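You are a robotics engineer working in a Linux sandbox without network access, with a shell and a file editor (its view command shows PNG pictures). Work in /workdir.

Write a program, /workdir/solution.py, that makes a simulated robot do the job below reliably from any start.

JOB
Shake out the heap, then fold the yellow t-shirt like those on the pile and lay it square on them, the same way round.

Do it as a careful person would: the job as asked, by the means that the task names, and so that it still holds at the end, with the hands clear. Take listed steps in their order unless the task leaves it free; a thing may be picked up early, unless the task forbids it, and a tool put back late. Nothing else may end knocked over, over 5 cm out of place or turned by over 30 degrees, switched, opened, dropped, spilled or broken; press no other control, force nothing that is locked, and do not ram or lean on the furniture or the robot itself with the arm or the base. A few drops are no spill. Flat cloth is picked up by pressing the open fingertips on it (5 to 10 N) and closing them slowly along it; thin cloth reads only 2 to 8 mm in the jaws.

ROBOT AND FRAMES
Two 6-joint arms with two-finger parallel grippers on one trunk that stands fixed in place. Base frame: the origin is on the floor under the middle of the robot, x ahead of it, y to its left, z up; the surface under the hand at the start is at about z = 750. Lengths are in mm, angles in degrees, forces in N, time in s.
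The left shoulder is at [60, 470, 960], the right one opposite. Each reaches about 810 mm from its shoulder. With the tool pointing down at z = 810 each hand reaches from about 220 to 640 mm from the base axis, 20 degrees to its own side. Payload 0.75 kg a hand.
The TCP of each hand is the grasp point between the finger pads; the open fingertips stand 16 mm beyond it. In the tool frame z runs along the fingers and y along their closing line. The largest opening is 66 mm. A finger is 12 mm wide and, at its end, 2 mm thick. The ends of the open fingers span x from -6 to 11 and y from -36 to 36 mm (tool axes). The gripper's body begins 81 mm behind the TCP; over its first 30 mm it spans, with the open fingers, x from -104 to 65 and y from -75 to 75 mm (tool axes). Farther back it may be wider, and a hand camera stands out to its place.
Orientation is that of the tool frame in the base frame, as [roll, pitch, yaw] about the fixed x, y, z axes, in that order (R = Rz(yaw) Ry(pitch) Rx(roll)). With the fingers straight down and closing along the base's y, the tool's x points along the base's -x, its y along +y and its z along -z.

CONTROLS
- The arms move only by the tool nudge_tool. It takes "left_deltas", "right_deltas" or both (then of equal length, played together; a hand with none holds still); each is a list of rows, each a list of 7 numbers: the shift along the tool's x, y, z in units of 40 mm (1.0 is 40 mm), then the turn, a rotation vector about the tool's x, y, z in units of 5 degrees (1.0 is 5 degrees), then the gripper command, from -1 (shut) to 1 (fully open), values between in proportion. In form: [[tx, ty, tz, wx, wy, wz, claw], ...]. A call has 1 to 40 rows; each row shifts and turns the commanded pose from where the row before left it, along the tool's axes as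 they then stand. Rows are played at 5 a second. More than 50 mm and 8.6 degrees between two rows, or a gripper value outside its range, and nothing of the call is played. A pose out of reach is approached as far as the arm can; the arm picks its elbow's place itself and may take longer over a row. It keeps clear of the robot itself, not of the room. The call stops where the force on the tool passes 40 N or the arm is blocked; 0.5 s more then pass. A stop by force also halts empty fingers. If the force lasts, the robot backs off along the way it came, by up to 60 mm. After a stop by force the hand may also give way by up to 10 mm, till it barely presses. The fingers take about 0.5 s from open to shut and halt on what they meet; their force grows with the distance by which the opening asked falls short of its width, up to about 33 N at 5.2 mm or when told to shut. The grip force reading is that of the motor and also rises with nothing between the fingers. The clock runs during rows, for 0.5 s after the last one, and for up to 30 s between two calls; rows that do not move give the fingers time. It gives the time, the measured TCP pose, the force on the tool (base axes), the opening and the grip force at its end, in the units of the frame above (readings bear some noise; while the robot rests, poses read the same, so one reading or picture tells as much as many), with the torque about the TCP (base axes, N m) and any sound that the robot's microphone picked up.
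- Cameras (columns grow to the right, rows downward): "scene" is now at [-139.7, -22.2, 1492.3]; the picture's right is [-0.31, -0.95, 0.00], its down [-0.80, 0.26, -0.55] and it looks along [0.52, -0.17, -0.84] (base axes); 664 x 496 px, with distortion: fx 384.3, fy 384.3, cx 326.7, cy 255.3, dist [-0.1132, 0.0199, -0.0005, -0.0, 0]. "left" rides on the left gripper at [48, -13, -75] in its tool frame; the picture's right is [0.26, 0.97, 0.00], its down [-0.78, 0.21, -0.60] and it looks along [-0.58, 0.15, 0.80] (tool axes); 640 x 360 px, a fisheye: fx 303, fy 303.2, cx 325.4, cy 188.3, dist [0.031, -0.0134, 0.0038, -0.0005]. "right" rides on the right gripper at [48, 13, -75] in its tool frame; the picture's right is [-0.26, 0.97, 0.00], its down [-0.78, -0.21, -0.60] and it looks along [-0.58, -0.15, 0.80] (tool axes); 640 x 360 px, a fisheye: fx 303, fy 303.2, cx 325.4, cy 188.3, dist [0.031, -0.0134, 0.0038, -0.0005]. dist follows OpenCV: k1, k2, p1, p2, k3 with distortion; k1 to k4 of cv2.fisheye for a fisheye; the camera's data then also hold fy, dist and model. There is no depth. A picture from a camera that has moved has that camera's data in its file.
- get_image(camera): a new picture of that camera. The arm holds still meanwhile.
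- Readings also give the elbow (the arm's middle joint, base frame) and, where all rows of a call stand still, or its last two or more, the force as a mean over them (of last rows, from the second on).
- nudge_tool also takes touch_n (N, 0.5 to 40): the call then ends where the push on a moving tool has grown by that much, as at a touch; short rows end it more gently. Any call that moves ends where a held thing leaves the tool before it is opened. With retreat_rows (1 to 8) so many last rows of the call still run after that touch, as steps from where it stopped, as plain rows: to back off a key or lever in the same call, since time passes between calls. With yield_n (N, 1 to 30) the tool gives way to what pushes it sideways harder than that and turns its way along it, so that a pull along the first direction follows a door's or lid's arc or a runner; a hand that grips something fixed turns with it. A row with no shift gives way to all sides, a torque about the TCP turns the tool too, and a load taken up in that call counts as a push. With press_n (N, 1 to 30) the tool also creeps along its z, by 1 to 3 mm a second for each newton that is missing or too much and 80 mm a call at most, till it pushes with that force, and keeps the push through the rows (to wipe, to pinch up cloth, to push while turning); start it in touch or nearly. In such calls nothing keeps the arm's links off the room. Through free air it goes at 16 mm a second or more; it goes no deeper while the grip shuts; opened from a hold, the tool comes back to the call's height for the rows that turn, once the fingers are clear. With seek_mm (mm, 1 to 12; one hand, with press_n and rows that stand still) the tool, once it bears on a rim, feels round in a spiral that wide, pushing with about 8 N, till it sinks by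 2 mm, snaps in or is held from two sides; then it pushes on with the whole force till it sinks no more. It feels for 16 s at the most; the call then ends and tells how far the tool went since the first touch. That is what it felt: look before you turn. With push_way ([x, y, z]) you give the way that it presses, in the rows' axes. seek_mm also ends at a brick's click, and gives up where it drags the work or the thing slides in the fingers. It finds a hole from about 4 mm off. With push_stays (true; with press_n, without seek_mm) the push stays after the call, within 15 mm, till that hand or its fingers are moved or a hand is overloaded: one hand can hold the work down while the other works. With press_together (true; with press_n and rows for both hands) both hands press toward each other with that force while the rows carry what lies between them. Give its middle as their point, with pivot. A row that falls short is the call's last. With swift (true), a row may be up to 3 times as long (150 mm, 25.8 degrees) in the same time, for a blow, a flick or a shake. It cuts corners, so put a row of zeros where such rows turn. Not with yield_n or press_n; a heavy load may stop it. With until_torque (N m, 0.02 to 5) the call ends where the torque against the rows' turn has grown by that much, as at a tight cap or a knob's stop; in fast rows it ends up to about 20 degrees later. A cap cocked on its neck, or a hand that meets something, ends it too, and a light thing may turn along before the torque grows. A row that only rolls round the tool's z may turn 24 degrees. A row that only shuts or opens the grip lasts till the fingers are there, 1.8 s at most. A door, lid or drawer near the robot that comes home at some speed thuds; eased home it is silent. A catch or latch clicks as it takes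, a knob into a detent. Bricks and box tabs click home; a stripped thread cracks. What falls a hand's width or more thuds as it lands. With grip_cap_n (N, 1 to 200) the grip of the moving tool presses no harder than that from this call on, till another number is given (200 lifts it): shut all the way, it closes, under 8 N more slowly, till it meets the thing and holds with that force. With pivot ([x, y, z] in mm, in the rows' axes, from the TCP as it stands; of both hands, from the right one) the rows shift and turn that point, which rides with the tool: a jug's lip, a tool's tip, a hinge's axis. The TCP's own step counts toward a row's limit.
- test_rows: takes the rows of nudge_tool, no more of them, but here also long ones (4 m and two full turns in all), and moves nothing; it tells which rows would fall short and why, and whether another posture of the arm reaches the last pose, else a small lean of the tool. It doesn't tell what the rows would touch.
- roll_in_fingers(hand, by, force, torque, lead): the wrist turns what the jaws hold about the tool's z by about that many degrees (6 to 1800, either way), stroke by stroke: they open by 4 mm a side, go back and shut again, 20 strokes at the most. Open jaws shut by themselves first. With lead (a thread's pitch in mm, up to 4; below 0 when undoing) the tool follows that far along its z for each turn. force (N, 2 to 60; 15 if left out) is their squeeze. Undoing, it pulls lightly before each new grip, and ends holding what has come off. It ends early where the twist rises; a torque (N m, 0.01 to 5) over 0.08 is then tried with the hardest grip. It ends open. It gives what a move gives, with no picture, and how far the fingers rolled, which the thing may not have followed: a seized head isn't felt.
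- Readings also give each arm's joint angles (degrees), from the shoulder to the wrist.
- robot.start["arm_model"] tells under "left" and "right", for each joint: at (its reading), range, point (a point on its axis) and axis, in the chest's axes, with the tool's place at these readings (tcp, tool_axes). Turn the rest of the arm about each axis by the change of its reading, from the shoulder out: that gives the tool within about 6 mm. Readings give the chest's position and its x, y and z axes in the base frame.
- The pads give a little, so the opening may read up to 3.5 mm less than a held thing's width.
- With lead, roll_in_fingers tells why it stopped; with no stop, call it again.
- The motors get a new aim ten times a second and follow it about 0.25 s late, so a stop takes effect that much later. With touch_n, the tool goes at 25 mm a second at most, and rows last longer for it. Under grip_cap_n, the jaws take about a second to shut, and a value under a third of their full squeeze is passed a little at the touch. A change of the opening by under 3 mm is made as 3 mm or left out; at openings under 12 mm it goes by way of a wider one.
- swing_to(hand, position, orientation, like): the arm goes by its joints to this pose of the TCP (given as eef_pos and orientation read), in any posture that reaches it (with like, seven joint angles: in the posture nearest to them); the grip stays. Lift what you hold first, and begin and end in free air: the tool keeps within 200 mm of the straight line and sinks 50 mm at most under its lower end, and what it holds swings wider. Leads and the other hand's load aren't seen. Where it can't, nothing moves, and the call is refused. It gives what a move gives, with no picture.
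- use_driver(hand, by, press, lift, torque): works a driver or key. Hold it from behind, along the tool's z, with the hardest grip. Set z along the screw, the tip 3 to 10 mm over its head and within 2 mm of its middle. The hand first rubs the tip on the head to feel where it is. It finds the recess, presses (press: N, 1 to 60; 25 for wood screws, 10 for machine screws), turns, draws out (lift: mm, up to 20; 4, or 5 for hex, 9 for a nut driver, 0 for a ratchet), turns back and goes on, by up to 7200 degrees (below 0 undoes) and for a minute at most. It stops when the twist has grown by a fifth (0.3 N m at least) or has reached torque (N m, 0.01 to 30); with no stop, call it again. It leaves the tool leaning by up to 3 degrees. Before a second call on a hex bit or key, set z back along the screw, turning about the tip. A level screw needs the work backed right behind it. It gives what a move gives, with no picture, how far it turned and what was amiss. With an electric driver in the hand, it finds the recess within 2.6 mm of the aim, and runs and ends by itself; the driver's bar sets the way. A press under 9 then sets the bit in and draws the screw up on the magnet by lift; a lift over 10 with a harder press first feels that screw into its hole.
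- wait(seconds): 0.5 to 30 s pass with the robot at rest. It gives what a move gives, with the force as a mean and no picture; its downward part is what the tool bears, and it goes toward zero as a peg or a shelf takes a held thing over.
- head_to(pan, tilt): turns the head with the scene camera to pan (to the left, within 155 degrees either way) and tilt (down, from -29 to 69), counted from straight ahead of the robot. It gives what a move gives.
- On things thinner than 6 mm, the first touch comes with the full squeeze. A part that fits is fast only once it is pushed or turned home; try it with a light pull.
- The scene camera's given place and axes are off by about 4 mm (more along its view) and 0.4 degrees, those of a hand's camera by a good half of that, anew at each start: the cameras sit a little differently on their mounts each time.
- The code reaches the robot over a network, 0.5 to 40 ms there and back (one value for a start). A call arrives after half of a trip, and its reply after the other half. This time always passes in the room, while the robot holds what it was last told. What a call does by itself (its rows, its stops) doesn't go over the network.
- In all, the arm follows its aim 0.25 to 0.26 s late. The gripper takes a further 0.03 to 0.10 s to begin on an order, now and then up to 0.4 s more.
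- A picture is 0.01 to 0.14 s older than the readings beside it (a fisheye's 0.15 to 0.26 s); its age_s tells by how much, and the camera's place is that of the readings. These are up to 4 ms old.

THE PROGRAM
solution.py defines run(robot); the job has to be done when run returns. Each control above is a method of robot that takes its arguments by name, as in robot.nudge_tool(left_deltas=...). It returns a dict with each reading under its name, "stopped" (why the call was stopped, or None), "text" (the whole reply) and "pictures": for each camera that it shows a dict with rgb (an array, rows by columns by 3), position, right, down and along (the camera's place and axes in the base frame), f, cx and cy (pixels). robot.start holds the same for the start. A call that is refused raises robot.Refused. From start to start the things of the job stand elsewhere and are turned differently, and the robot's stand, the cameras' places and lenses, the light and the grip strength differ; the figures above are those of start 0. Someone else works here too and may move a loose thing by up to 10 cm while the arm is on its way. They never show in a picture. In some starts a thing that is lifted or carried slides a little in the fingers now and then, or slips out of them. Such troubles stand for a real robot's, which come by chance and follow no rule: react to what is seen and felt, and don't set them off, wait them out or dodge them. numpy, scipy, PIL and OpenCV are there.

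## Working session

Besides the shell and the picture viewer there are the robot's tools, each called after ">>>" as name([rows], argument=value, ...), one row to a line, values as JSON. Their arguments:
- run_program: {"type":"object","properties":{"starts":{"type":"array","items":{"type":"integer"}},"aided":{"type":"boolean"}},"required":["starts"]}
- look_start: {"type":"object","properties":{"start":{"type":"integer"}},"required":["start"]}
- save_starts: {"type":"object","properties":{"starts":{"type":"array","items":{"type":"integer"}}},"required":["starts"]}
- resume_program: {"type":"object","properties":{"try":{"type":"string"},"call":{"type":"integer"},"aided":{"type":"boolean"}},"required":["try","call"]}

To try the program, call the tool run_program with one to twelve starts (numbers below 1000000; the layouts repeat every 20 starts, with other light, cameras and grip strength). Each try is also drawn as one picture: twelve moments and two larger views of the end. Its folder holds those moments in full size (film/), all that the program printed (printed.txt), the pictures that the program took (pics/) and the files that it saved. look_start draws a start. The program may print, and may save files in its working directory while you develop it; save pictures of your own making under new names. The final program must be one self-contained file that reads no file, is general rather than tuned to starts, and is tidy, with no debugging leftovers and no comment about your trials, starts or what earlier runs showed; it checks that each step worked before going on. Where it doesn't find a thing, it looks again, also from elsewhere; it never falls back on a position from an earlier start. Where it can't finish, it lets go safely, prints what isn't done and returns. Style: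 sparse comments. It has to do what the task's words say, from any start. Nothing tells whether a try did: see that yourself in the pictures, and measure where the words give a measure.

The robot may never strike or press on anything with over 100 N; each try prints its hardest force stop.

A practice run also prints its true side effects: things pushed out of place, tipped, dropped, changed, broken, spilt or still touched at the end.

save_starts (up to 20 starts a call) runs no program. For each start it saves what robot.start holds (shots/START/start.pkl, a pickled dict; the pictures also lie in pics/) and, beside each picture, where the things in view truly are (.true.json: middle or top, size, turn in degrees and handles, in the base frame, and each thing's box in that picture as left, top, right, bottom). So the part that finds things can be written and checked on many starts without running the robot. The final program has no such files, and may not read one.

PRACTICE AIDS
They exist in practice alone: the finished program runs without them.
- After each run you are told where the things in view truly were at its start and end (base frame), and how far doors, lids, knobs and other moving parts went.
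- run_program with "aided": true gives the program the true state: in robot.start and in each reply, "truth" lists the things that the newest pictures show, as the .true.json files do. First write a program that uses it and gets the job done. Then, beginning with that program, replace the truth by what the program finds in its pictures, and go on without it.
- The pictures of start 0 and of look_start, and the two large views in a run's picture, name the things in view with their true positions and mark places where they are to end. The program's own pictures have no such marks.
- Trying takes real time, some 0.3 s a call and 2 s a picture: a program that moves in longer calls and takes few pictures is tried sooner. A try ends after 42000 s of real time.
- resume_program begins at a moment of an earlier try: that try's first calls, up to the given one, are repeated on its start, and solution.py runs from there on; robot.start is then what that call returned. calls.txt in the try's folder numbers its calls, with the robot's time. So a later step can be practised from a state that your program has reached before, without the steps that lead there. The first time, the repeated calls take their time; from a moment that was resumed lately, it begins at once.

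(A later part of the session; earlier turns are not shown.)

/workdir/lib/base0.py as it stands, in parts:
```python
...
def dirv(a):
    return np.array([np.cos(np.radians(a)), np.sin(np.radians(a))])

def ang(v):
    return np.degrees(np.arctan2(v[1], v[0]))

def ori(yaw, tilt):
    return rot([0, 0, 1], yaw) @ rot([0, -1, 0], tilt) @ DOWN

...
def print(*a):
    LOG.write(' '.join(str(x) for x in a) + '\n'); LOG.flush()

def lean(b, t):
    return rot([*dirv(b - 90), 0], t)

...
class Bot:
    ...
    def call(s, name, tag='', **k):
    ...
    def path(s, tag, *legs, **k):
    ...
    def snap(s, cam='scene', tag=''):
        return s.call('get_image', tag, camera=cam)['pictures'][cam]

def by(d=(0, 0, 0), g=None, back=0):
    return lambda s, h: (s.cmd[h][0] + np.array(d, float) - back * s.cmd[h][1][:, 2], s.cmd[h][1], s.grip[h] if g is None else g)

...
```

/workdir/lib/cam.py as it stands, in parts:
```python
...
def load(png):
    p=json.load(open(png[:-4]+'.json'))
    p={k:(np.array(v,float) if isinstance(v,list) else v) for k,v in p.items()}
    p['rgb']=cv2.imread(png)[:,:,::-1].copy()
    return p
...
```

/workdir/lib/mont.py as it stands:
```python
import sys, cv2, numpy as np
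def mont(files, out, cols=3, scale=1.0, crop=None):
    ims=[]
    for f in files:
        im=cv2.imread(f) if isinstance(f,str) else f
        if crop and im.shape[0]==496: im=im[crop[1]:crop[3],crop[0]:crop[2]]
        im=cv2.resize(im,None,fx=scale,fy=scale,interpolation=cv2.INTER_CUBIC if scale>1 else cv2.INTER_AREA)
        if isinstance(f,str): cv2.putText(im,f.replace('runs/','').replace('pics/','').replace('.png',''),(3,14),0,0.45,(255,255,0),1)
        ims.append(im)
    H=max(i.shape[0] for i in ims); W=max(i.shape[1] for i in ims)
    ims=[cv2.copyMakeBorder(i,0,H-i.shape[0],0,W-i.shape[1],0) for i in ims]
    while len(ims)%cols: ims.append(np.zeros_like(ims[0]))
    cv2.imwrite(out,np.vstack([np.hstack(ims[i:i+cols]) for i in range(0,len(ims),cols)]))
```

```bash
cd /workdir; cat lib/vis0.py; cat lib/exp1.py; cat lib/show.py
```

```text
import cv2
from scipy import ndimage as ndi

RES = 2.0
XS = np.arange(1000, 150, -RES); YS = np.arange(800, -800, -RES)

def project(p, Q):
    d = np.asarray(Q, float) - p['position']
    x, y, z = d @ p['right'], d @ p['down'], d @ p['along']
    k = np.asarray(p['dist'], float)
    if p.get('model') == 'fisheye':
        r = np.hypot(x, y) + 1e-9; t = np.arctan2(r, z)
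        s = t * (1 + k[0] * t**2 + k[1] * t**4 + k[2] * t**6 + k[3] * t**8) / r
        u, v = x * s, y * s
    else:
        z = np.maximum(z, 1e-3); x, y = x / z, y / z; r2 = x * x + y * y
        s = 1 + k[0] * r2 + k[1] * r2**2 + k[4] * r2**3
        u = x * s + 2 * k[2] * x * y + k[3] * (r2 + 2 * x * x); v = y * s + k[2] * (r2 + 2 * y * y) + 2 * k[3] * x * y
    return np.stack([p['f'] * u + p['cx'], p.get('fy', p['f']) * v + p['cy']], -1)

def top_view(p, z):
    X, Y = np.meshgrid(XS, YS, indexing='ij')
    uv = project(p, np.stack([X, Y, np.full_like(X, z)], -1)).astype(np.float32)
    return cv2.remap(np.ascontiguousarray(p['rgb']), uv[..., 0], uv[..., 1], cv2.INTER_LINEAR)

def to_xy(cr):
    cr = np.asarray(cr, float)
    return np.stack([XS[0] - RES * cr[..., 1], YS[0] - RES * cr[..., 0]], -1)

def to_px(xy):
    xy = np.asarray(xy, float)
    return np.stack([(YS[0] - xy[..., 1]) / RES, (XS[0] - xy[..., 0]) / RES], -1)

def balanced(im):
    (c0, r0), (c1, r1) = to_px([[750, 350], [250, -350]]).astype(int)
    q = im[r0:r1:3, c0:c1:3].reshape(-1, 3).astype(np.float32)
    q = q[q[:, 2] >= np.percentile(q[:, 2], 60)]
    return im.astype(np.float32) / np.median(q, 0)

def yellow(k):
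    r, g, b = k[..., 0] + 1e-3, k[..., 1], k[..., 2]
    m = (b < 0.68 * r) & (g > 0.70 * r) & (r > 0.2)
    return cv2.morphologyEx(m.astype(np.uint8), cv2.MORPH_OPEN, np.ones((3, 3), np.uint8))

def rect(c, a, hu, hv):
    e, n = dirv(a), dirv(a + 90)
    return np.array([np.asarray(c[:2]) + su * hu * e + sv * hv * n for su, sv in ((1, 1), (-1, 1), (-1, -1), (1, -1))])

def shirt_mask(p, pile, z=755):
    k = balanced(top_view(p, z)); m = yellow(k)
    if pile is not None:
        c, a = pile; cam = p['position']
        q = [cam[:2] + (rect(c, a, hu, hv) - cam[:2]) * (cam[2] - z) / (cam[2] - h) for h, hu, hv in ((750, 134, 124), (810, 124, 104))]
        cv2.fillConvexPoly(m, cv2.convexHull(to_px(np.vstack(q)).astype(np.int32)), 0)
    n, lab, st, cen = cv2.connectedComponentsWithStats(m)
    ok = [i for i in range(1, n) if abs(to_xy(cen[i])[1]) < 500 and to_xy(cen[i])[0] < 850]
    i = max(ok, key=lambda i: st[i, 4])
    return ndi.binary_fill_holes(lab == i).astype(np.uint8), k

def outline(m):
    c = max(cv2.findContours(m, cv2.RETR_EXTERNAL, cv2.CHAIN_APPROX_NONE)[0], key=len)[:, 0]
    return to_xy(ndi.gaussian_filter1d(c.astype(float), 1.5, axis=0, mode='wrap'))

def find_hem(C, depth=120):
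    best = None
    for a in range(0, 360, 3):
        e, n = dirv(a), dirv(a + 90)
        u, v = C @ e, C @ n
        top = np.percentile(u, 93)
        band = (u > top - depth) & (u < top - 25)
        if band.sum() < 20: continue
        mid = (v[band].max() + v[band].min()) / 2
        l, r = np.median(v[band & (v > mid)]), np.median(v[band & (v < mid)])
        if not 250 < l - r < 360: continue
        on = (u > top - 30) & (v < l - 20) & (v > r + 20)
        if on.sum() < 20: continue
        h = np.median(u[on])
        def cover(t, d, lo, hi):
            s = np.zeros(12); i = ((t - lo) / (hi - lo) * 12); w = (i >= 0) & (i < 12)
            np.maximum.at(s, i[w].astype(int), np.exp(-(d[w] / 9) ** 2))
            return s.mean()
        sc = (cover(v, u - h, r + 15, l - 15) ** 2 * cover(u, v - l, h - depth, h - 15) * cover(u, v - r, h - depth, h - 15)) ** .25
        if best is None or sc > best['score']: best = dict(score=sc, a=a, h=h, l=l, r=r)
    if best:
        e, n = dirv(best['a']), dirv(best['a'] + 90)
        for s, key in ((1, 'L'), (-1, 'R')):
            best[key] = C[np.argmax(C @ (e + s * n) - 1e3 * (C @ e < best['h'] - 60))]
    return best

def body_frame(C, a, depth=(30, 220)):
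    """Origin at the middle of the hem, axis a from the collar to the hem, from the two side edges."""
    for _ in range(3):
        e, n = dirv(a), dirv(a + 90)
        u, v = C @ e, C @ n
        h = np.percentile(u, 95)
        band = (u < h - depth[0]) & (u > h - depth[1])
        mid = (v[band].max() + v[band].min()) / 2
        fits = [np.polyfit(u[band & (s * (v - mid) > 0)] - h, v[band & (s * (v - mid) > 0)], 1) for s in (1, -1)]
        o = h * e + (fits[0][1] + fits[1][1]) / 2 * n
        a += np.degrees(np.arctan((fits[0][0] + fits[1][0]) / 2))
    return o, a, fits[0][1] - fits[1][1] - 120 * (fits[0][0] - fits[1][0])

def look(b, pile, tag, z=755):
    p = b.snap(tag=tag)
    m, k = shirt_mask(p, pile, z)
    return outline(m)

def sleeve_fold(b, h, o, a, G, fold):
    e, n = dirv(a), dirv(a + 90) * S[h]
    v = (G - o) @ n; L = v - fold
    at = lambda dv, z: P2(h, [*(G - dv * n), z], -1, a)
    b.path('sleeve', {h: at(0.25 * L, 755 + 0.55 * L), 'step': 35}, {h: at(L, 755 + 0.85 * L), 'step': 35}, {h: at(1.6 * L, 760 + 0.5 * L), 'step': 35}, {h: at(2 * L - 10, 772), 'step': 30})
    b.path('open', {h: by(g=0)}, {h: by((0, 0, 40), back=40)}, {h: P2(h, [*(G + 60 * n), 920], 0, a)})

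def hem_fold(b, o, a, G, fold):
    e, n = dirv(a), dirv(a + 90)
    for h in ('right', 'left'):
        L = S[h] * (G[h] - o) @ n - fold
        at = lambda f, z: {h: P(h, [*(G[h] - S[h] * n * (f * L - 4 * f)), z], -1, lo=25), 'step': 25}
        b.path('hemfold', at(.3, 790), at(1, 808), at(1.7, 795), at(2, 772))
        b.path('open', {h: by(g=0)}, {h: by((0, 0, 30), back=40)}, {h: by((*(S[h] * n * 60), 50), back=40)})

def run(robot):
    b = Bot(robot)
    t = b.shirt()
    var = {338: 0, 488: 1, 410: 2, 422: 3, 362: 4, 330: 5, 444: 6, 450: 7, 445: 8, 374: 9, 505: 10, 423: 11}[int(t['centre'][0])]
    held, pull, T = var % 3 == 0, var % 3 == 1, var // 3
    print('VAR held', held, 'pull', pull, 'T', T)
    tp = max((t for t in b.truth if t['name'] == 'folded t-shirt'), key=lambda t: t['centre'][2])
    pile = (np.array(tp['centre'][:2]), tp['yaw'] + 90)
    b.call('head_to', pan=0, tilt=50)
    c = np.array(t['centre']); oc = np.array(t['own_corners'])
    G = {h: q[:2] for h, q in (('right', oc[2]), ('left', oc[3]))}
    pinch(b, G, width=36, above=880)
    half = np.linalg.norm(G['left'] - G['right']) / 2 + 40
    c = (480, 80)
    b.path('lift', {h: by((0, 0, 90)) for h in SH}, pair(c, half, 1200, 0, 55))
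    half = stretch(b, c, half, 1200)
    b.path('lay', pair((620, 80), half, 1100, 0, 55), pair((290, 80), half, 790, 0, 0))
    release(b, SH); park(b)
    H = find_hem(look(b, pile, 'afterA'))
    e, n = dirv(H['a']), dirv(H['a'] + 90)
    G = {'left': H['L'] - 8 * (e + n), 'right': H['R'] - 8 * (e - n)}
    pinch(b, G, width=46)
    half = np.linalg.norm(G['left'] - G['right']) / 2 - 10
    a = -15; end = np.array([655., 25]); c = end - 270 * dirv(a)
    b.path('lift', {h: by((0, 0, 90)) for h in SH}, pair(c, half, 1230, a, 45))
    half = stretch(b, c, half, 1230, a, 45, step=12) - 4
    shake(b, c, half, 1240, a, 45)
    b.path('layB', pair(end - 440 * dirv(a), half, 1200, a, 30), {}, pair(end - 380 * dirv(a), half, 1120, a, 30), pair(end - 60 * dirv(a), half, 830, a, 30), pair(end, half, 770, a, 30))
    if held:
        hem_fold(b, end, a, {h: b.cmd[h][0][:2] for h in SH}, 88)
    else:
        release(b, SH)
    park(b)
    C = look(b, pile, 'afterB')
    if held: o = end + 15 * dirv(a)
    else: o, a, w = body_frame(C, a)
    e, n = dirv(a), dirv(a + 90)
    u, v = (C - o) @ e, (C - o) @ n
    top = u.min(); zone = (u > top + 50) & (u < top + 170)
    G = {h: C[np.argmax(S[h] * v - 1e3 * ~zone)] - S[h] * 12 * n for h in SH}
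    print('frame', o, a, 'top', top, 'sleeves', [((G[h] - o) @ e, (G[h] - o) @ n) for h in SH])
    pinch(b, G, width=46, yaw={h: a for h in SH}, lo=0)
    if pull:
        b.path('up', {h: by((0, 0, 25)) for h in SH})
        for i in range(4):
            b.path('pull', {h: by((*(S[h] * 14 * n), 0)) for h in SH})
            pl = (b.err('right') - b.err('left'))[:2] @ n
            if pl > 12: break
        G = {h: b.pose(h)[0][:2] for h in SH}
        b.snap(tag='pulled')
    for h in ('right', 'left'): sleeve_fold(b, h, o, a, G[h], 90)
    if not held:
        park(b)
        C = look(b, pile, 'sleeves')
        G = {h: C[np.argmax(C @ (e + S[h] * n))] - 8 * (e + S[h] * n) for h in SH}
        pinch(b, G, width=46)
        hem_fold(b, o, a, G, 90)
    park(b)
    C = look(b, pile, 'strip', 758)
    u, v = (C - o) @ e, (C - o) @ n
    G = {h: C[np.argmax(-u + S[h] * v * 0.8 - 1e3 * (u > u.min() + 70))] + 12 * e - S[h] * 18 * n for h in SH}
    total = u.max() - u.min(); ug = np.mean([(G[h] - o) @ e for h in SH]) - u.min()
    print('strip total', total, 'ug', ug, G)
    pinch(b, G, width=46, yaw={h: a - S[h] * 90 for h in SH}, lo=30)
    L = total / 2 + 10 - ug
    def at(du, z):
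        return dict({h: P(h, [*(G[h] + du * e), z], -1, a - S[h] * 90, 30) for h in SH}, step=40)
    b.path('raise', at(0, 800), at(0, 755 + L))
    b.snap(tag='apex')
    hem = np.mean(np.array(b.shirt()['own_corners'])[:2, :2], 0)
    du = (hem - (G['left'] + G['right']) / 2) @ e + 20 - ug
    print('du', du, 'L', L)
    b.path('over', at(du * .45, 755 + L * .85), at(du * .85, 765 + L * .35), at(du + 5, 785))
    release(b, SH, 0); park(b)
    C = look(b, pile, 'packet', 765)
    (cx, cy), (w0, w1), an = cv2.minAreaRect(C.astype(np.float32))
    a2 = a + (an - a + 45) % 90 - 45
    e, n = dirv(a2), dirv(a2 + 90)
    u, v = C @ e, C @ n
    u0, u1, v0, v1 = u.min(), u.max(), np.percentile(v, 10), np.percentile(v, 90)
    c = (u0 + u1) / 2 * e + (v0 + v1) / 2 * n
    print('packet', c, a2, u1 - u0, v1 - v0)
    pc, pa = pile; pe, pn = dirv(pa), dirv(pa + 90)
    h = 'right'; hw = (v1 - v0) / 2; hl = (u1 - u0) / 2
    go = lambda tag, *legs, **k: b.path(tag, *[{h: (np.array(p, float), R, g), **k} for p, R, g in legs])
    if T < 2:
        roll = (15, 45)[T]
        R = lambda y, r=roll: lean(y + 90, r) @ ori(y, 0)
        wd = 62; g = wd / 33 - 1
        low = c - (hw + 12) * n
        mid = np.array([*(low + wd / 2 * np.cos(np.radians(roll)) * n), 743 + wd / 2 * np.sin(np.radians(roll))])
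        go('above', (mid + [0, 0, 100], R(a2), g))
        go('down', (mid + [0, 0, 25], R(a2), g), (mid, R(a2), g))
        if T == 1:
            mid = mid + [*(30 * n), 0]
            go('slide', (mid, R(a2), g), step=10)
            mid = mid + [0, 0, -12]
        b.snap('right')
        go('shut', (mid + [0, 0, -3], R(a2), -1), n=3)
        off = (mid[:2] - c) @ n
        dst = pc + off * pn; pre = dst + 230 * pn
        go('lift', ([*mid[:2], 800], R(a2, 45), -1), ([*(mid[:2] - 40 * n), 850], R(a2, 60), -1), step=25)
        b.snap(tag='carry')
        if (pre - mid[:2]) @ pn < -40: go('drag', ([*pre, 860], R(pa, 60), -1), step=35)
        go('drag', ([*(dst + 60 * pn), 860], R(pa, 55), -1), ([*dst, 822], R(pa, 45), -1), step=35)
    else:
        s = 1 if T == 2 else -1
        q = c + s * (hl - 22) * e
        yaw = a2 + 90
        pinch(b, {h: q}, width=64, yaw={h: yaw}, lo=0)
        b.path('lift', {h: P(h, [*(q - s * 60 * e), 880], -1, yaw), 'step': 35}, {h: P2(h, [*(q - s * 160 * e), 1050], -1, yaw), 'step': 35})
        b.snap(tag='carry')
        dst = pc + s * (hl - 22) * pe
        b.path('carry', {h: P2(h, [*(dst - s * 215 * pe), 1050], -1, pa + 90), 'step': 35}, {}, {h: P2(h, [*(dst - s * 200 * pe), 990], -1, pa + 90), 'step': 35})
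        b.snap(tag='carry2')
        b.path('lay', {h: P2(h, [*(dst - s * 50 * pe), 860], -1, pa + 90), 'step': 30}, {h: P2(h, [*dst, 822], -1, pa + 90), 'step': 30})
    b.snap(tag='placed')
    b.path('open', {h: by(g=0.3)}, {h: by((0, 0, 10), back=50), 'step': 25}, {h: by((0, 0, 80))})
    b.path('park', {h: P(h, [260, -620, 1080], 0.4, yaw=-10)})
    b.snap(tag='end'); b.snap('right')
"""python3 lib/show.py RUN tags starts [x0 x1 y0 y1 z res]  -> tmp/o.png ; rows = starts, cols = tags"""
import sys,glob,re,os; sys.path.insert(0,'/workdir/lib')
import cam, cv2, numpy as np
from mont import mont
def shots(d):
    tags=[l.split()[2] if not l.split()[2]=='dt' else '-' for l in open(d+'/log.txt') if l.startswith('#') and 'get_image' in l]
    fs=[f for f in sorted(glob.glob(d+'/pics/*.png')) if not os.path.basename(f).startswith('000')]
    return list(zip(tags,fs))
def get(d,tag):
    k=0
    if ':' in tag: tag,k=tag.split(':'); k=int(k)
    L=[f for t,f in shots(d) if t==tag]
    return L[k] if -len(L)<=k<len(L) else None
def tile(d,tag,box,z,res):
    f=get(d,tag); xr,yr=box[:2],box[2:]
    if f is None: return np.zeros((int((xr[1]-xr[0])/res),int((yr[1]-yr[0])/res),3),np.uint8)
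    im=cam.grid(cam.ortho(cam.load(f),z=z,xr=xr,yr=yr,res=res),xr,yr,res)[:,:,::-1].copy()
    cv2.putText(im,d.split('start')[-1]+' '+tag,(35,32),0,0.6,(255,0,0),2); return im
if __name__=='__main__':
    run,tags,starts=sys.argv[1],sys.argv[2].split(','),sys.argv[3].split(',')
    a=[float(x) for x in sys.argv[4:]]
    box=[int(x) for x in a[:4]] if a else [210,730,-180,340]; z=a[4] if len(a)>4 else 758; res=a[5] if len(a)>5 else 1.6
    cols=int(a[6]) if len(a)>6 else 6
    mont([tile(f'/workdir/runs/{run}_start{s}',t,box,z,res) for s in starts for t in tags],'/workdir/tmp/o.png',cols)
```

```bash
cd /workdir; python3 lib/show.py 006 packet,end 0,1,3,4,7,11,14,19,9,16,13,18 200 720 -620 260 790 2.6 6; ls runs/006_start11 runs/006_start11/film; grep -n -i "stop [^N]" runs/006_start*/log.txt | head -20
```

```text
runs/006_start11:
calls.txt
film
film.png
log.txt
pics
printed.txt
solution.py

runs/006_start11/film:
00_0s.png
01_12s.png
02_18s.png
03_29s.png
04_39s.png
05_52s.png
06_68s.png
07_76s.png
08_84s.png
09_89s.png
10_96s.png
11_99s.png
runs/006_start0/log.txt:136:#38 nudge_tool down dt 25 03:13 clock 69.1 stop stopped in row 3 (left hand): the force on the tool passed its limit at 46 N (the readings are from after the stop); the commanded pose is now the measured one
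runs/006_start16/log.txt:132:#37 nudge_tool down dt 33 03:16 clock 74.2 stop stopped in row 3 (left hand): the force on the tool passed its limit at 54 N (the readings are from after the stop); the commanded pose is now the measured one
```

View /workdir/tmp/o.png

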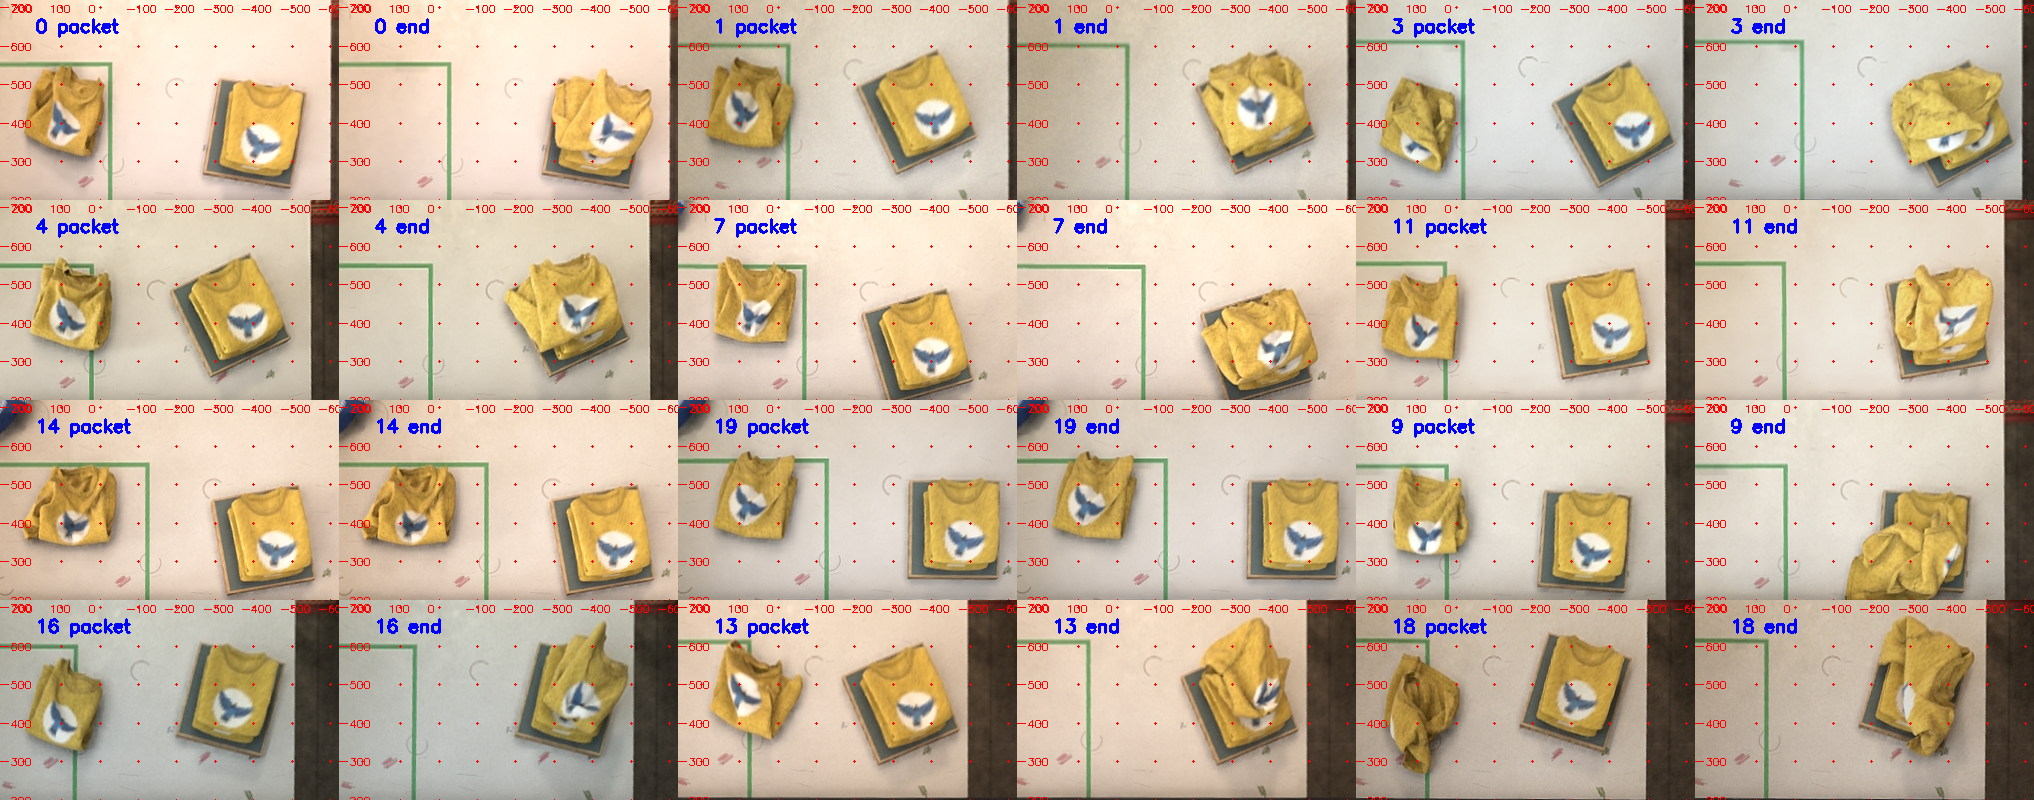

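```bash
cd /workdir; ls shots/0 shots/0/pics; python3 -c "
import json,glob,numpy as np
t=json.load(open('shots/0/pics/000_scene.true.json'))
print(json.dumps(t)[:3000])
for s in range(20):
    t=json.load(open(f'shots/{s}/pics/000_scene.true.json'))
    if isinstance(t,dict): t=t.get('things',t)
    P=[q for q in t if q['name']=='folded t-shirt']
    p=max(P,key=lambda q:q['centre'][2]); c=np.array(p['centre'][:2]); a=np.radians(p['yaw']+90)
    e=np.array([np.cos(a),np.sin(a)]); n=np.array([-e[1],e[0]])
    print(s,c,round(p['yaw']+90),[round(np.linalg.norm(c+80*n+k*100*e-[60,470])) for k in (-1,1)],[q['name'] for q in t])
"; cat runs/006_start7/printed.txt | tail -30
```

```text
shots/0:
pics
start.pkl

shots/0/pics:
000_left.json
000_left.png
000_left.true.json
000_right.json
000_right.png
000_right.true.json
000_scene.json
000_scene.png
000_scene.true.json
{"time_s": 0.0, "things": [{"name": "t-shirt", "centre": [338.0, -33.0, 780.0], "corners": [[392.0, -149.0, 752.0], [447.0, -14.0, 754.0], [304.0, 72.0, 759.0], [238.0, -26.0, 811.0]], "top_z": 850.0, "own_corners": [[312.0, -38.0, 762.0], [333.0, -50.0, 751.0], [383.0, -129.0, 751.0], [327.0, 71.0, 766.0]], "lies_open": 0.22, "neck": [391.0, -21.0, 752.0], "box": [220, 227, 309, 309]}, {"name": "folded t-shirt", "centre": [400.0, -419.0, 793.0], "size": [189.0, 229.0, 21.0], "yaw": -99.0, "tilt": 0, "foot_top_z": [783.0, 804.0], "box": [369, 162, 460, 234]}, {"name": "folded t-shirt", "centre": [401.0, -425.0, 772.0], "size": [189.0, 229.0, 21.0], "yaw": -100.0, "tilt": 0, "foot_top_z": [760.0, 784.0], "box": [368, 178, 456, 240]}, {"name": "shirt board", "centre": [400.0, -417.0, 756.0], "size": [240.0, 260.0, 12.0], "yaw": -99.0, "tilt": 0, "foot_top_z": [750.0, 762.0], "box": [353, 162, 473, 255]}]}
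0 [ 400. -419.] -9 [834, 941] ['t-shirt', 'folded t-shirt', 'folded t-shirt', 'shirt board']
1 [ 458. -376.] 25 [860, 861] ['t-shirt', 'folded t-shirt', 'folded t-shirt', 'shirt board']
2 [ 426. -332.] -30 [754, 925] ['t-shirt', 'folded t-shirt', 'folded t-shirt', 'shirt board']
3 [ 420. -435.] 30 [916, 885] ['t-shirt', 'folded t-shirt', 'folded t-shirt', 'shirt board']
4 [ 456. -353.] 26 [840, 839] ['t-shirt', 'folded t-shirt', 'folded t-shirt', 'shirt board']
5 [ 436. -307.] -3 [747, 851] ['t-shirt', 'folded t-shirt', 'folded t-shirt', 'shirt board']
6 [ 496. -312.] -26 [768, 940] ['t-shirt', 'folded t-shirt', 'folded t-shirt', 'shirt board']
7 [ 371. -383.] 17 [828, 840] ['t-shirt', 'folded t-shirt', 'folded t-shirt', 'shirt board']
8 [ 468. -339.] -3 [788, 895] ['t-shirt', 'folded t-shirt', 'folded t-shirt', 'shirt board']
9 [ 382. -354.] -4 [772, 864] ['t-shirt', 'folded t-shirt', 'folded t-shirt', 'shirt board']
10 [625. -95.] 79 [799, 678] ['t-shirt', 'folded t-shirt', 'folded t-shirt', 'shirt board']
11 [ 424. -392.] 10 [839, 888] ['t-shirt', 'folded t-shirt', 'folded t-shirt', 'shirt board']
12 [ 419. -235.] 28 [720, 716] ['t-shirt', 'folded t-shirt', 'folded t-shirt', 'shirt board']
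13 [ 471. -340.] 24 [829, 840] ['t-shirt', 'folded t-shirt', 'folded t-shirt', 'shirt board']
14 [ 383. -439.] 10 [873, 909] ['t-shirt', 'folded t-shirt', 'folded t-shirt', 'shirt board']
15 [ 485. -301.] 30 [809, 804] ['t-shirt', 'folded t-shirt', 'folded t-shirt', 'shirt board']
16 [ 493. -350.] -14 [801, 943] ['t-shirt', 'folded t-shirt', 'folded t-shirt', 'shirt board']
17 [ 408. -328.] 4 [765, 837] ['t-shirt', 'folded t-shirt', 'folded t-shirt', 'shirt board']
18 [ 503. -331.] -16 [788, 938] ['t-shirt', 'folded t-shirt', 'folded t-shirt', 'shirt board']
19 [ 401. -467.] 0 [890, 964] ['t-shirt', 'folded t-shirt', 'folded t-shirt', 'shirt board']
```

View /workdir/runs/006_start11/film.png

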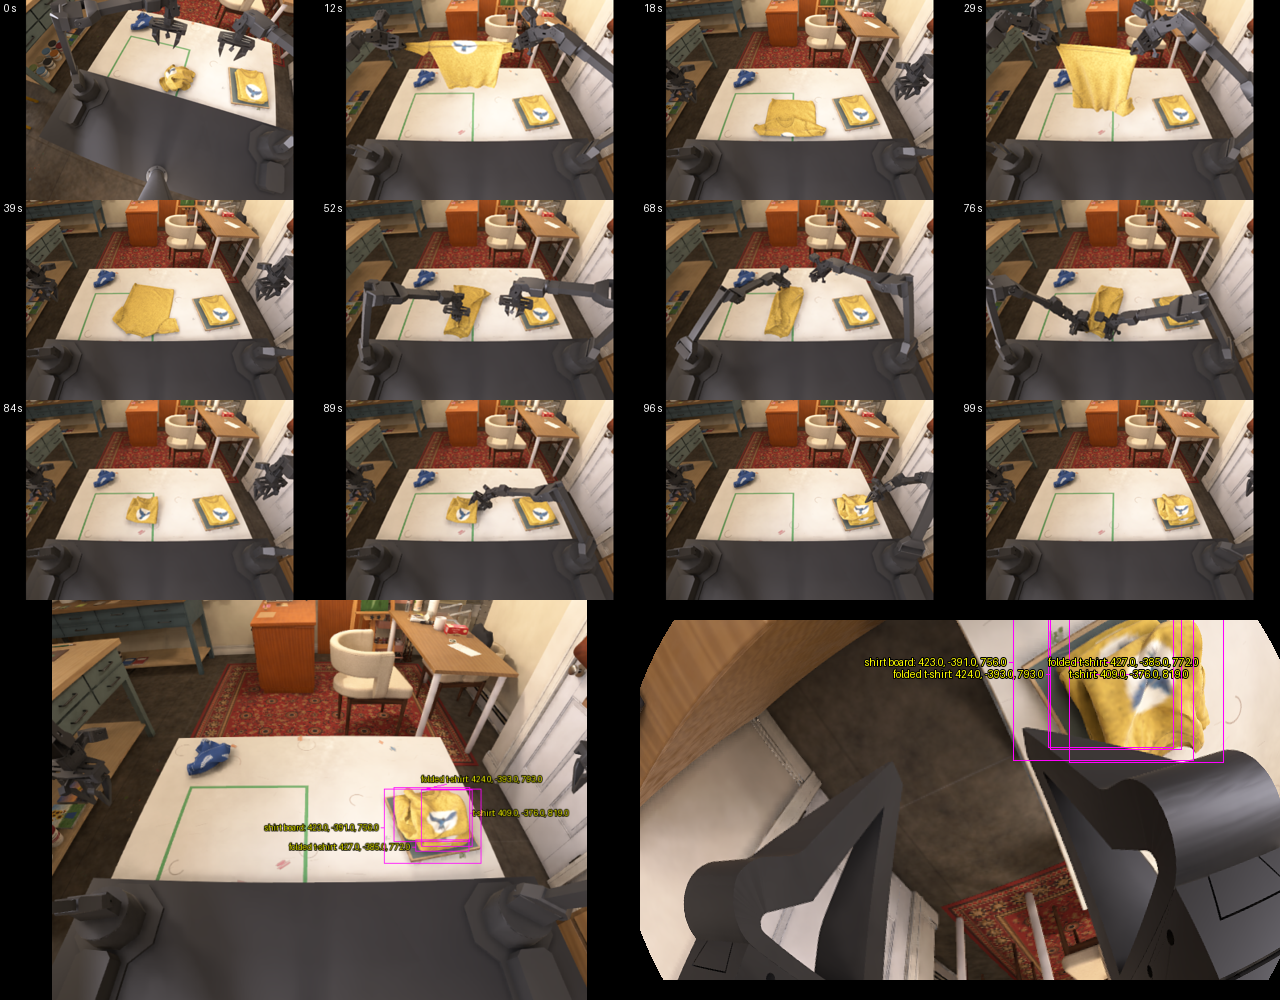

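```bash
cd /workdir; python3 lib/show.py 006 afterB,sleeves,strip,packet 11,19,9 210 730 -160 340 758 1.1 4; for s in 11 19 9 7; do grep -A1 -E "get_image" runs/006_start$s/log.txt | grep -E "T |get_image" | awk '{ if ($1=="T") print "   ", $(NF-1), $NF; else printf "%s", $3 }'; echo; done
```

```text
afterA    0.64 782.0
afterB    0.92 784.0
sleeves    0.57 788.0
strip    0.52 787.0
apex    0.37 965.0
packet    0.28 798.0
dt    0.27 798.0
carry    0.23 869.0
placed    0.26 865.0
end    0.26 854.0
dt    0.26 854.0

afterA    0.62 791.0
afterB    0.95 775.0
pulled    0.89 792.0
sleeves    0.52 802.0
strip    0.48 802.0
apex    0.38 958.0
packet    0.28 788.0
carry    0.28 788.0
carry2    0.28 788.0
placed    0.28 788.0
end    0.28 788.0
dt    0.28 788.0

afterA    0.62 794.0
afterB    0.92 780.0
sleeves    0.52 803.0
strip    0.48 803.0
apex    0.36 968.0
packet    0.27 803.0
carry    0.24 1061.0
carry2    0.27 1030.0
placed    0.32 858.0
end    0.33 849.0
dt    0.33 849.0

afterA    0.63 788.0
afterB    0.9 782.0
pulled    0.88 790.0
sleeves    0.53 798.0
strip    0.52 795.0
apex    0.41 956.0
packet    0.28 797.0
dt    0.28 797.0
carry    0.24 852.0
placed    0.25 848.0
end    0.26 847.0
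dt    0.26 847.0
```

View /workdir/tmp/o.png

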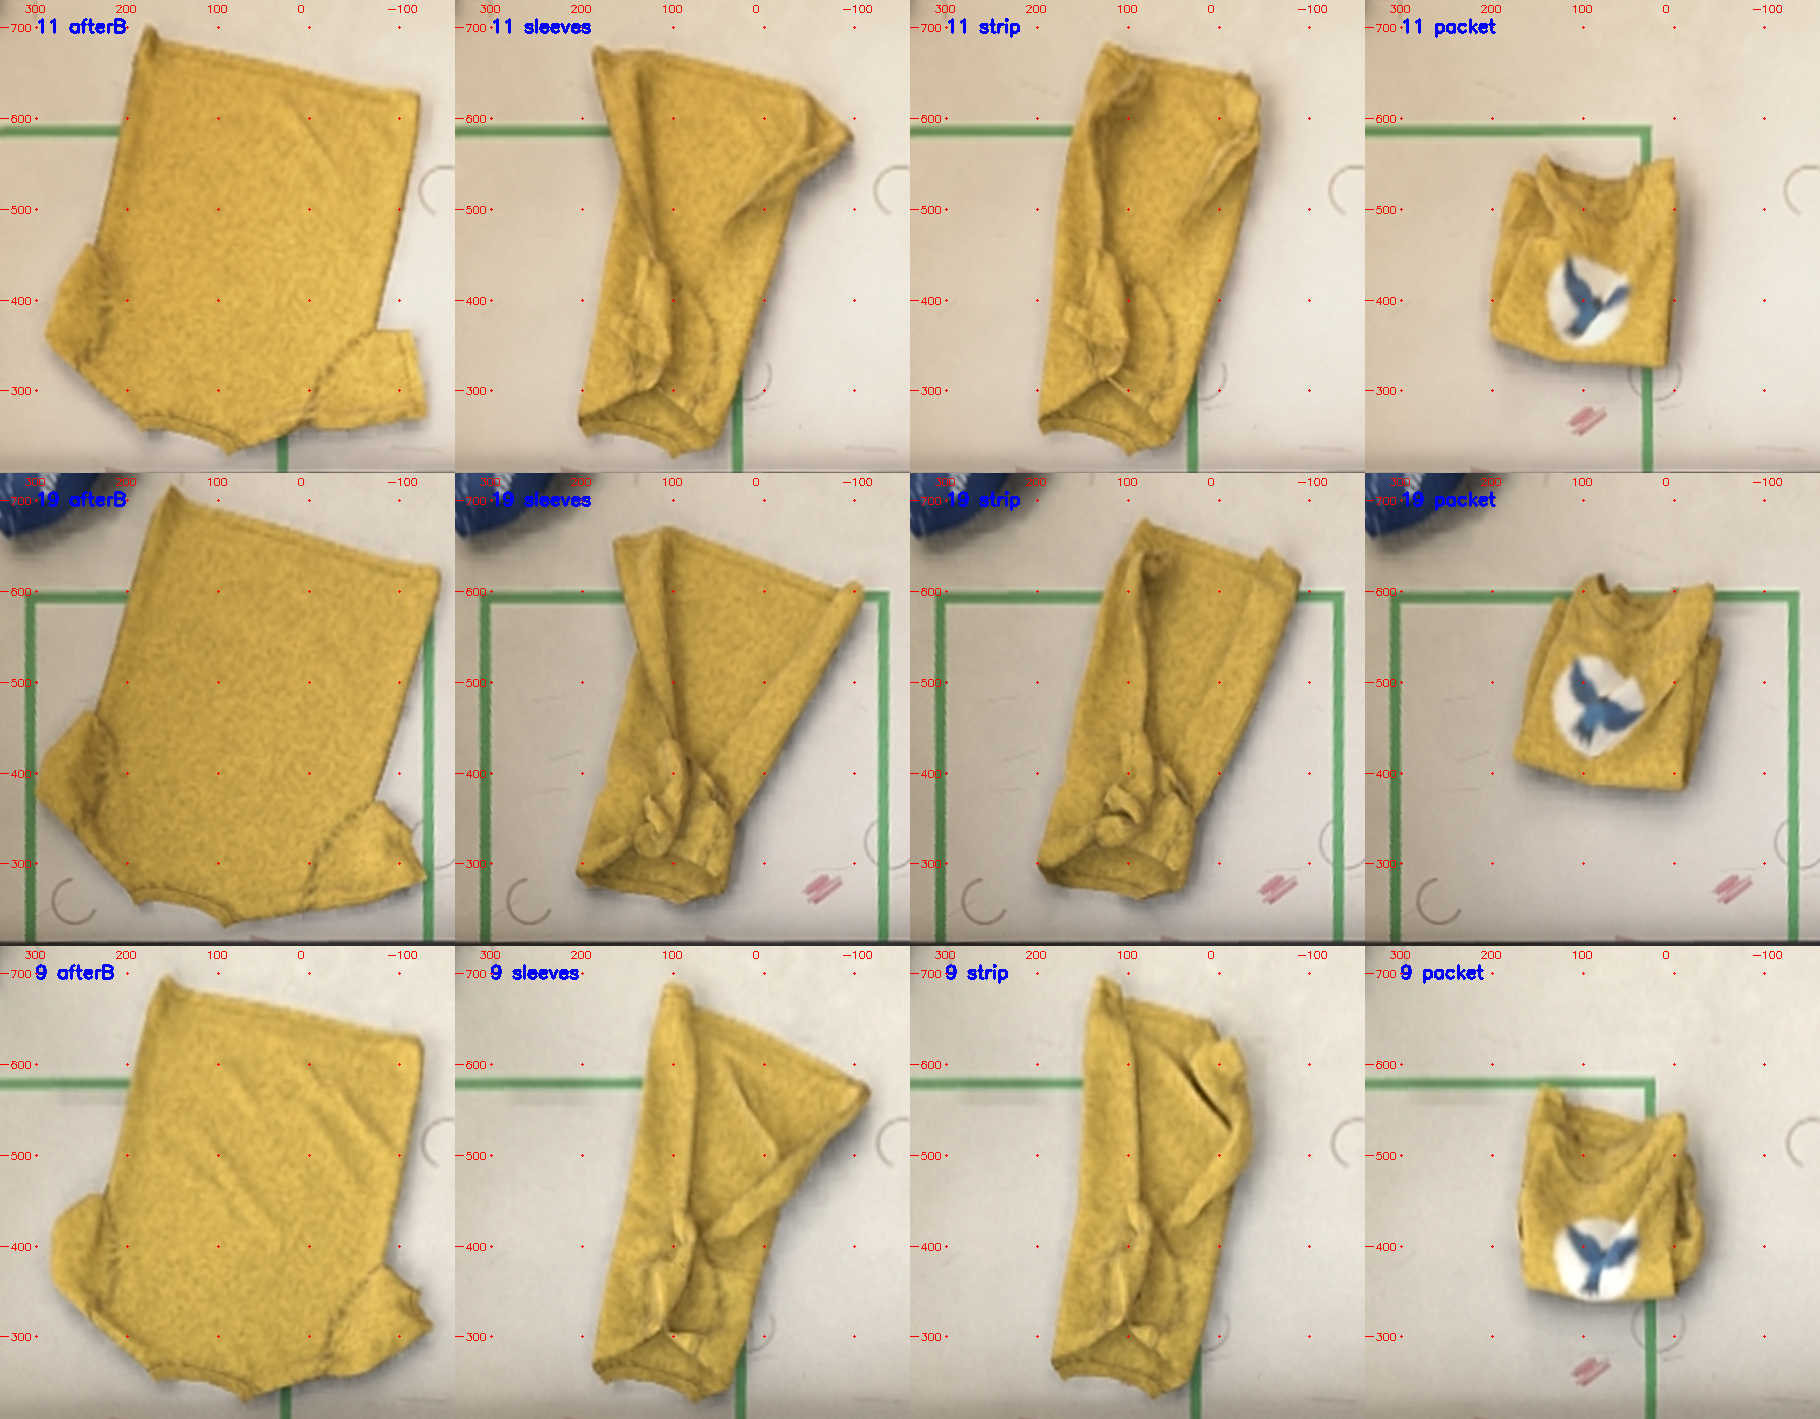

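```bash
cd /workdir; cat lib/fake.py lib/dry.py lib/cam.py; cat > lib/exp2.py <<'EOF'

def thing(b, name):
    return max((t for t in b.truth if t['name'] == name), key=lambda t: t['centre'][2])

def shove(b, c, a, side, dist, z=750):
    h = 'right'; n = dirv(a + 90) * side
    R = lean(ang(-n), 22) @ ori(a + 90, 0)
    p = np.asarray(c[:2]) + 145 * n
    b.path('above', {h: (np.array([*(p + 20 * n), 900]), R, 1)})
    b.path('down', {h: (np.array([*p, 780]), R, 1)}, {h: (np.array([*p, z]), R, 1), 'step': 20})
    b.snap('right')
    b.path('push', {h: (np.array([*(p - (dist + 20) * n), z]), R, 1), 'step': 20})
    b.path('off', {h: by((*(20 * n), 5))}, {h: by((*(20 * n), 170))})

def run(robot):
    b = Bot(robot)
    b.call('head_to', pan=-15, tilt=50)
    for side in (-1, 1):
        t = thing(b, 'shirt board')
        shove(b, t['centre'], t['yaw'] + 90, side, 110)
        b.path('park', {'right': P('right', [280, -560, 1080], 1, yaw=30)})
        b.snap()
        for t in b.truth:
            if t['name'] != 't-shirt': print(t['name'], t['centre'], t['yaw'])
EOF
cat lib/base0.py lib/vis0.py lib/exp2.py > solution.py
```

```text
import pickle, json, numpy as np
from scipy.spatial.transform import Rotation as Rot
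SH = {'left': np.array([60., 470, 960]), 'right': np.array([60., -470, 960])}
class Fake:
    class Refused(Exception): pass
    def __init__(s, n):
        s.start = pickle.load(open(f'/workdir/shots/{n}/start.pkl', 'rb'))
        s.truth = json.load(open(f'/workdir/shots/{n}/pics/000_scene.true.json'))['things']
        s.start['truth'] = s.truth
        s.p = {h: np.array(s.start[h + '_eef_pos']) for h in SH}
        s.R = {h: Rot.from_euler('xyz', s.start[h + '_orientation'], degrees=True).as_matrix() for h in SH}
        s.g = {h: 1 for h in SH}; s.t = 0; s.hook = None
    def reply(s):
        r = dict(stopped=None, text='clock: 0', clock=round(s.t, 1), pictures={}, truth=s.truth)
        for h in SH:
            r[h + '_eef_pos'] = list(s.p[h]); r[h + '_orientation'] = list(Rot.from_matrix(s.R[h]).as_euler('xyz', degrees=True))
            r[h + '_contact_force'] = [0, 0, 0]; r[h + '_gripper_width'] = max(3, 33 * (s.g[h] + 1)); r[h + '_finger_force'] = 0
        return r
    def head_to(s, **k): s.t += 1; return s.reply()
    def wait(s, seconds): s.t += seconds; return s.reply()
    def test_rows(s, **k): return dict(text='ok')
    def get_image(s, camera): return dict(text='taken', stopped=None, truth=s.truth, pictures={camera: s.start['pictures'][camera]})
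    def nudge_tool(s, left_deltas=None, right_deltas=None, swift=False, **k):
        D = {h: d for h, d in (('left', left_deltas), ('right', right_deltas)) if d is not None}
        n = {len(d) for d in D.values()}; assert len(n) == 1; n = n.pop(); assert 1 <= n <= 40
        for i in range(n):
            for h, d in D.items():
                r = np.array(d[i]); f = 3 if swift else 1
                assert np.linalg.norm(r[:3]) * 40 <= 50 * f and np.linalg.norm(r[3:6]) * 5 <= 8.6 * f and abs(r[6]) <= 1, r
                s.p[h] = s.p[h] + s.R[h] @ r[:3] * 40; s.R[h] = s.R[h] @ Rot.from_rotvec(np.radians(r[3:6] * 5)).as_matrix(); s.g[h] = r[6]
                w = s.p[h] - 200 * s.R[h][:, 2]
                if np.linalg.norm(w - SH[h]) > 602: print('   WARN reach', h, i, np.round(s.p[h]), round(np.linalg.norm(w - SH[h])))
            box = {h: s.p[h] + np.array([[x, y, z] for x in (-60, 0, 50) for y in (-75, -37, 0, 37, 75) for z in (-81, -111)] + [[-104, 0, -100], [65, 0, -81]]) @ s.R[h].T for h in SH}
            dd = np.linalg.norm(box['left'][:, None] - box['right'][None], axis=2).min()
            if dd < 40: print('   WARN hands', i, round(dd))
            for h in D:
                if box[h][:, 2].min() < 765: print('   WARN body low', h, i, round(box[h][:, 2].min()))
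        s.t += n * .2 + .5
        if s.hook: s.hook(s)
        return s.reply()
import sys,glob,os; sys.path[:0]=['/workdir/lib','/workdir']
os.chdir('/workdir/tmp')
import fake, solution, cam, numpy as np, builtins
solution.stretch=lambda b,c,half,*a,**k: 200 if half>160 or k=={} else 145
for s in map(int,sys.argv[1:]):
    f=fake.Fake(s); fs=sorted(glob.glob('/workdir/runs/005_start0/pics/*scene.png'))
    R=solution.rect
    def look(b,pile,tag,z=0):
        if tag in('afterA','afterB','sleeves'): return solution.outline(solution.shirt_mask(cam.load(fs[3 if tag=='afterA' else 6]),None if 0 else ((400,-419),-9))[0])
        q=R((463,76),-15,215,95) if tag=='strip' else R((420,90),-15,112,95)
        b.truth[0]['own_corners'][:2]=[[540,90,750],[520,20,750]]
        return np.vstack([np.linspace(q[i],q[(i+1)%4],100) for i in range(4)])
    solution.look=look
    oc=solution.Bot.call
    def call(s_,name,tag='',**k):
        import io,contextlib
        o=io.StringIO()
        with contextlib.redirect_stdout(o): r=oc(s_,name,tag,**k)
        if o.getvalue(): print(s,tag,o.getvalue().replace('\n',';')[:200])
        return r
    solution.Bot.call=call
    solution.run(f); print(s,'time',round(f.t)); solution.Bot.call=oc
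import numpy as np, cv2, json
def load(png):
    p=json.load(open(png[:-4]+'.json'))
    p={k:(np.array(v,float) if isinstance(v,list) else v) for k,v in p.items()}
    p['rgb']=cv2.imread(png)[:,:,::-1].copy()
    return p
def project(p,P):
    P=np.asarray(P,float); d=P-p['position']
    x,y,z=d@p['right'],d@p['down'],d@p['along']
    k=np.asarray(p.get('dist',np.zeros(5)),float)
    if p.get('model')=='fisheye':
        r=np.hypot(x,y)+1e-9; t=np.arctan2(r,z)
        s=t*(1+k[0]*t**2+k[1]*t**4+k[2]*t**6+k[3]*t**8)/r
        u,v=x*s,y*s
    else:
        z=np.maximum(z,1e-3); x,y=x/z,y/z; r2=x*x+y*y
        s=1+k[0]*r2+k[1]*r2**2+k[4]*r2**3
        u=x*s+2*k[2]*x*y+k[3]*(r2+2*x*x); v=y*s+k[2]*(r2+2*y*y)+2*k[3]*x*y
    return np.stack([p['f']*u+p['cx'],p.get('fy',p['f'])*v+p['cy']],-1)
def ortho(p,z=750,xr=(100,1000),yr=(-750,750),res=2.0):
    xs=np.arange(xr[1],xr[0],-res); ys=np.arange(yr[1],yr[0],-res)
    X,Y=np.meshgrid(xs,ys,indexing='ij')
    uv=project(p,np.stack([X,Y,np.full_like(X,z)],-1)).astype(np.float32)
    return cv2.remap(p['rgb'],uv[...,0],uv[...,1],cv2.INTER_CUBIC)
def grid(im,xr=(100,1000),yr=(-750,750),res=2.0,step=100):
    im=im.copy()
    for x in range(int(np.ceil(xr[0]/step)*step),xr[1]+1,step):
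        r=int((xr[1]-x)/res); cv2.line(im,(0,r),(8,r),(255,0,0),1); cv2.putText(im,str(x),(10,r+4),0,0.35,(255,0,0),1)
        for y in range(int(np.ceil(yr[0]/step)*step),yr[1]+1,step):
            c=int((yr[1]-y)/res); cv2.circle(im,(c,r),1,(255,0,0),-1)
    for y in range(int(np.ceil(yr[0]/step)*step),yr[1]+1,step):
        c=int((yr[1]-y)/res); cv2.putText(im,str(y),(c-12,12),0,0.35,(255,0,0),1)
    return im
```

>>> run_program(starts=[19,3,11], aided=true)

```text
start 19: the program ran to its end; ended at 21 s after 15 calls; force stops 0; side effects: none; picture: runs/007_start19/film.png
truly, at the start (base frame, mm): t-shirt middle [450.0, -186.0, 780.0], its own corners (two of the hem, then the upper outer ends) [[423.0, -186.0, 762.0], [441.0, -203.0, 751.0], [472.0, -290.0, 751.0], [462.0, -83.0, 766.0]], the middle of its top edge [504.0, -188.0, 752.0], 22% lying open; folded t-shirt middle [401.0, -467.0, 793.0], turned -90.0 degrees; folded t-shirt middle [403.0, -467.0, 772.0], turned -91.0 degrees; shirt board middle [401.0, -466.0, 756.0], turned -91.0 degrees
truly, at the end (base frame, mm): t-shirt middle [441.0, -256.0, 772.0], its own corners (two of the hem, then the upper outer ends) [[411.0, -287.0, 761.0], [432.0, -302.0, 751.0], [470.0, -343.0, 751.0], [467.0, -85.0, 762.0]], the middle of its top edge [500.0, -238.0, 752.0], 29% lying open; folded t-shirt middle [389.0, -463.0, 793.0], turned -100.0 degrees; folded t-shirt middle [390.0, -468.0, 772.0], turned -101.0 degrees; shirt board middle [389.0, -461.0, 756.0], turned -101.0 degrees

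start 3: the program ran to its end; ended at 23 s after 15 calls; force stops 0; side effects: none; picture: runs/007_start3/film.png
truly, at the start (base frame, mm): t-shirt middle [410.0, -9.0, 780.0], its own corners (two of the hem, then the upper outer ends) [[392.0, -28.0, 762.0], [416.0, -27.0, 751.0], [502.0, -63.0, 751.0], [343.0, 70.0, 766.0]], the middle of its top edge [448.0, 31.0, 752.0], 21% lying open; folded t-shirt middle [420.0, -435.0, 793.0], turned -60.0 degrees; folded t-shirt middle [420.0, -437.0, 772.0], turned -62.0 degrees; shirt board middle [419.0, -434.0, 756.0], turned -61.0 degrees
truly, at the end (base frame, mm): t-shirt middle [410.0, -9.0, 780.0], its own corners (two of the hem, then the upper outer ends) [[392.0, -28.0, 762.0], [416.0, -27.0, 751.0], [502.0, -63.0, 751.0], [343.0, 70.0, 766.0]], the middle of its top edge [448.0, 31.0, 752.0], 21% lying open; folded t-shirt middle [420.0, -442.0, 793.0], turned -65.0 degrees; folded t-shirt middle [421.0, -444.0, 772.0], turned -66.0 degrees; shirt board middle [419.0, -441.0, 756.0], turned -65.0 degrees

start 11: the program ran to its end; ended at 22 s after 15 calls; force stops 0; side effects: none; picture: runs/007_start11/film.png
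truly, at the start (base frame, mm): t-shirt middle [330.0, 48.0, 780.0], its own corners (two of the hem, then the upper outer ends) [[306.0, 37.0, 762.0], [329.0, 30.0, 751.0], [395.0, -36.0, 751.0], [296.0, 146.0, 766.0]], the middle of its top edge [380.0, 71.0, 752.0], 22% lying open; folded t-shirt middle [424.0, -392.0, 793.0], turned -80.0 degrees; folded t-shirt middle [427.0, -385.0, 772.0], turned -81.0 degrees; shirt board middle [423.0, -391.0, 756.0], turned -80.0 degrees
truly, at the end (base frame, mm): t-shirt middle [330.0, 48.0, 780.0], its own corners (two of the hem, then the upper outer ends) [[306.0, 37.0, 762.0], [329.0, 30.0, 751.0], [395.0, -36.0, 751.0], [296.0, 146.0, 766.0]], the middle of its top edge [380.0, 71.0, 752.0], 22% lying open; folded t-shirt middle [424.0, -391.0, 793.0], turned -82.0 degrees; folded t-shirt middle [427.0, -384.0, 772.0], turned -83.0 degrees; shirt board middle [424.0, -389.0, 756.0], turned -82.0 degrees
```

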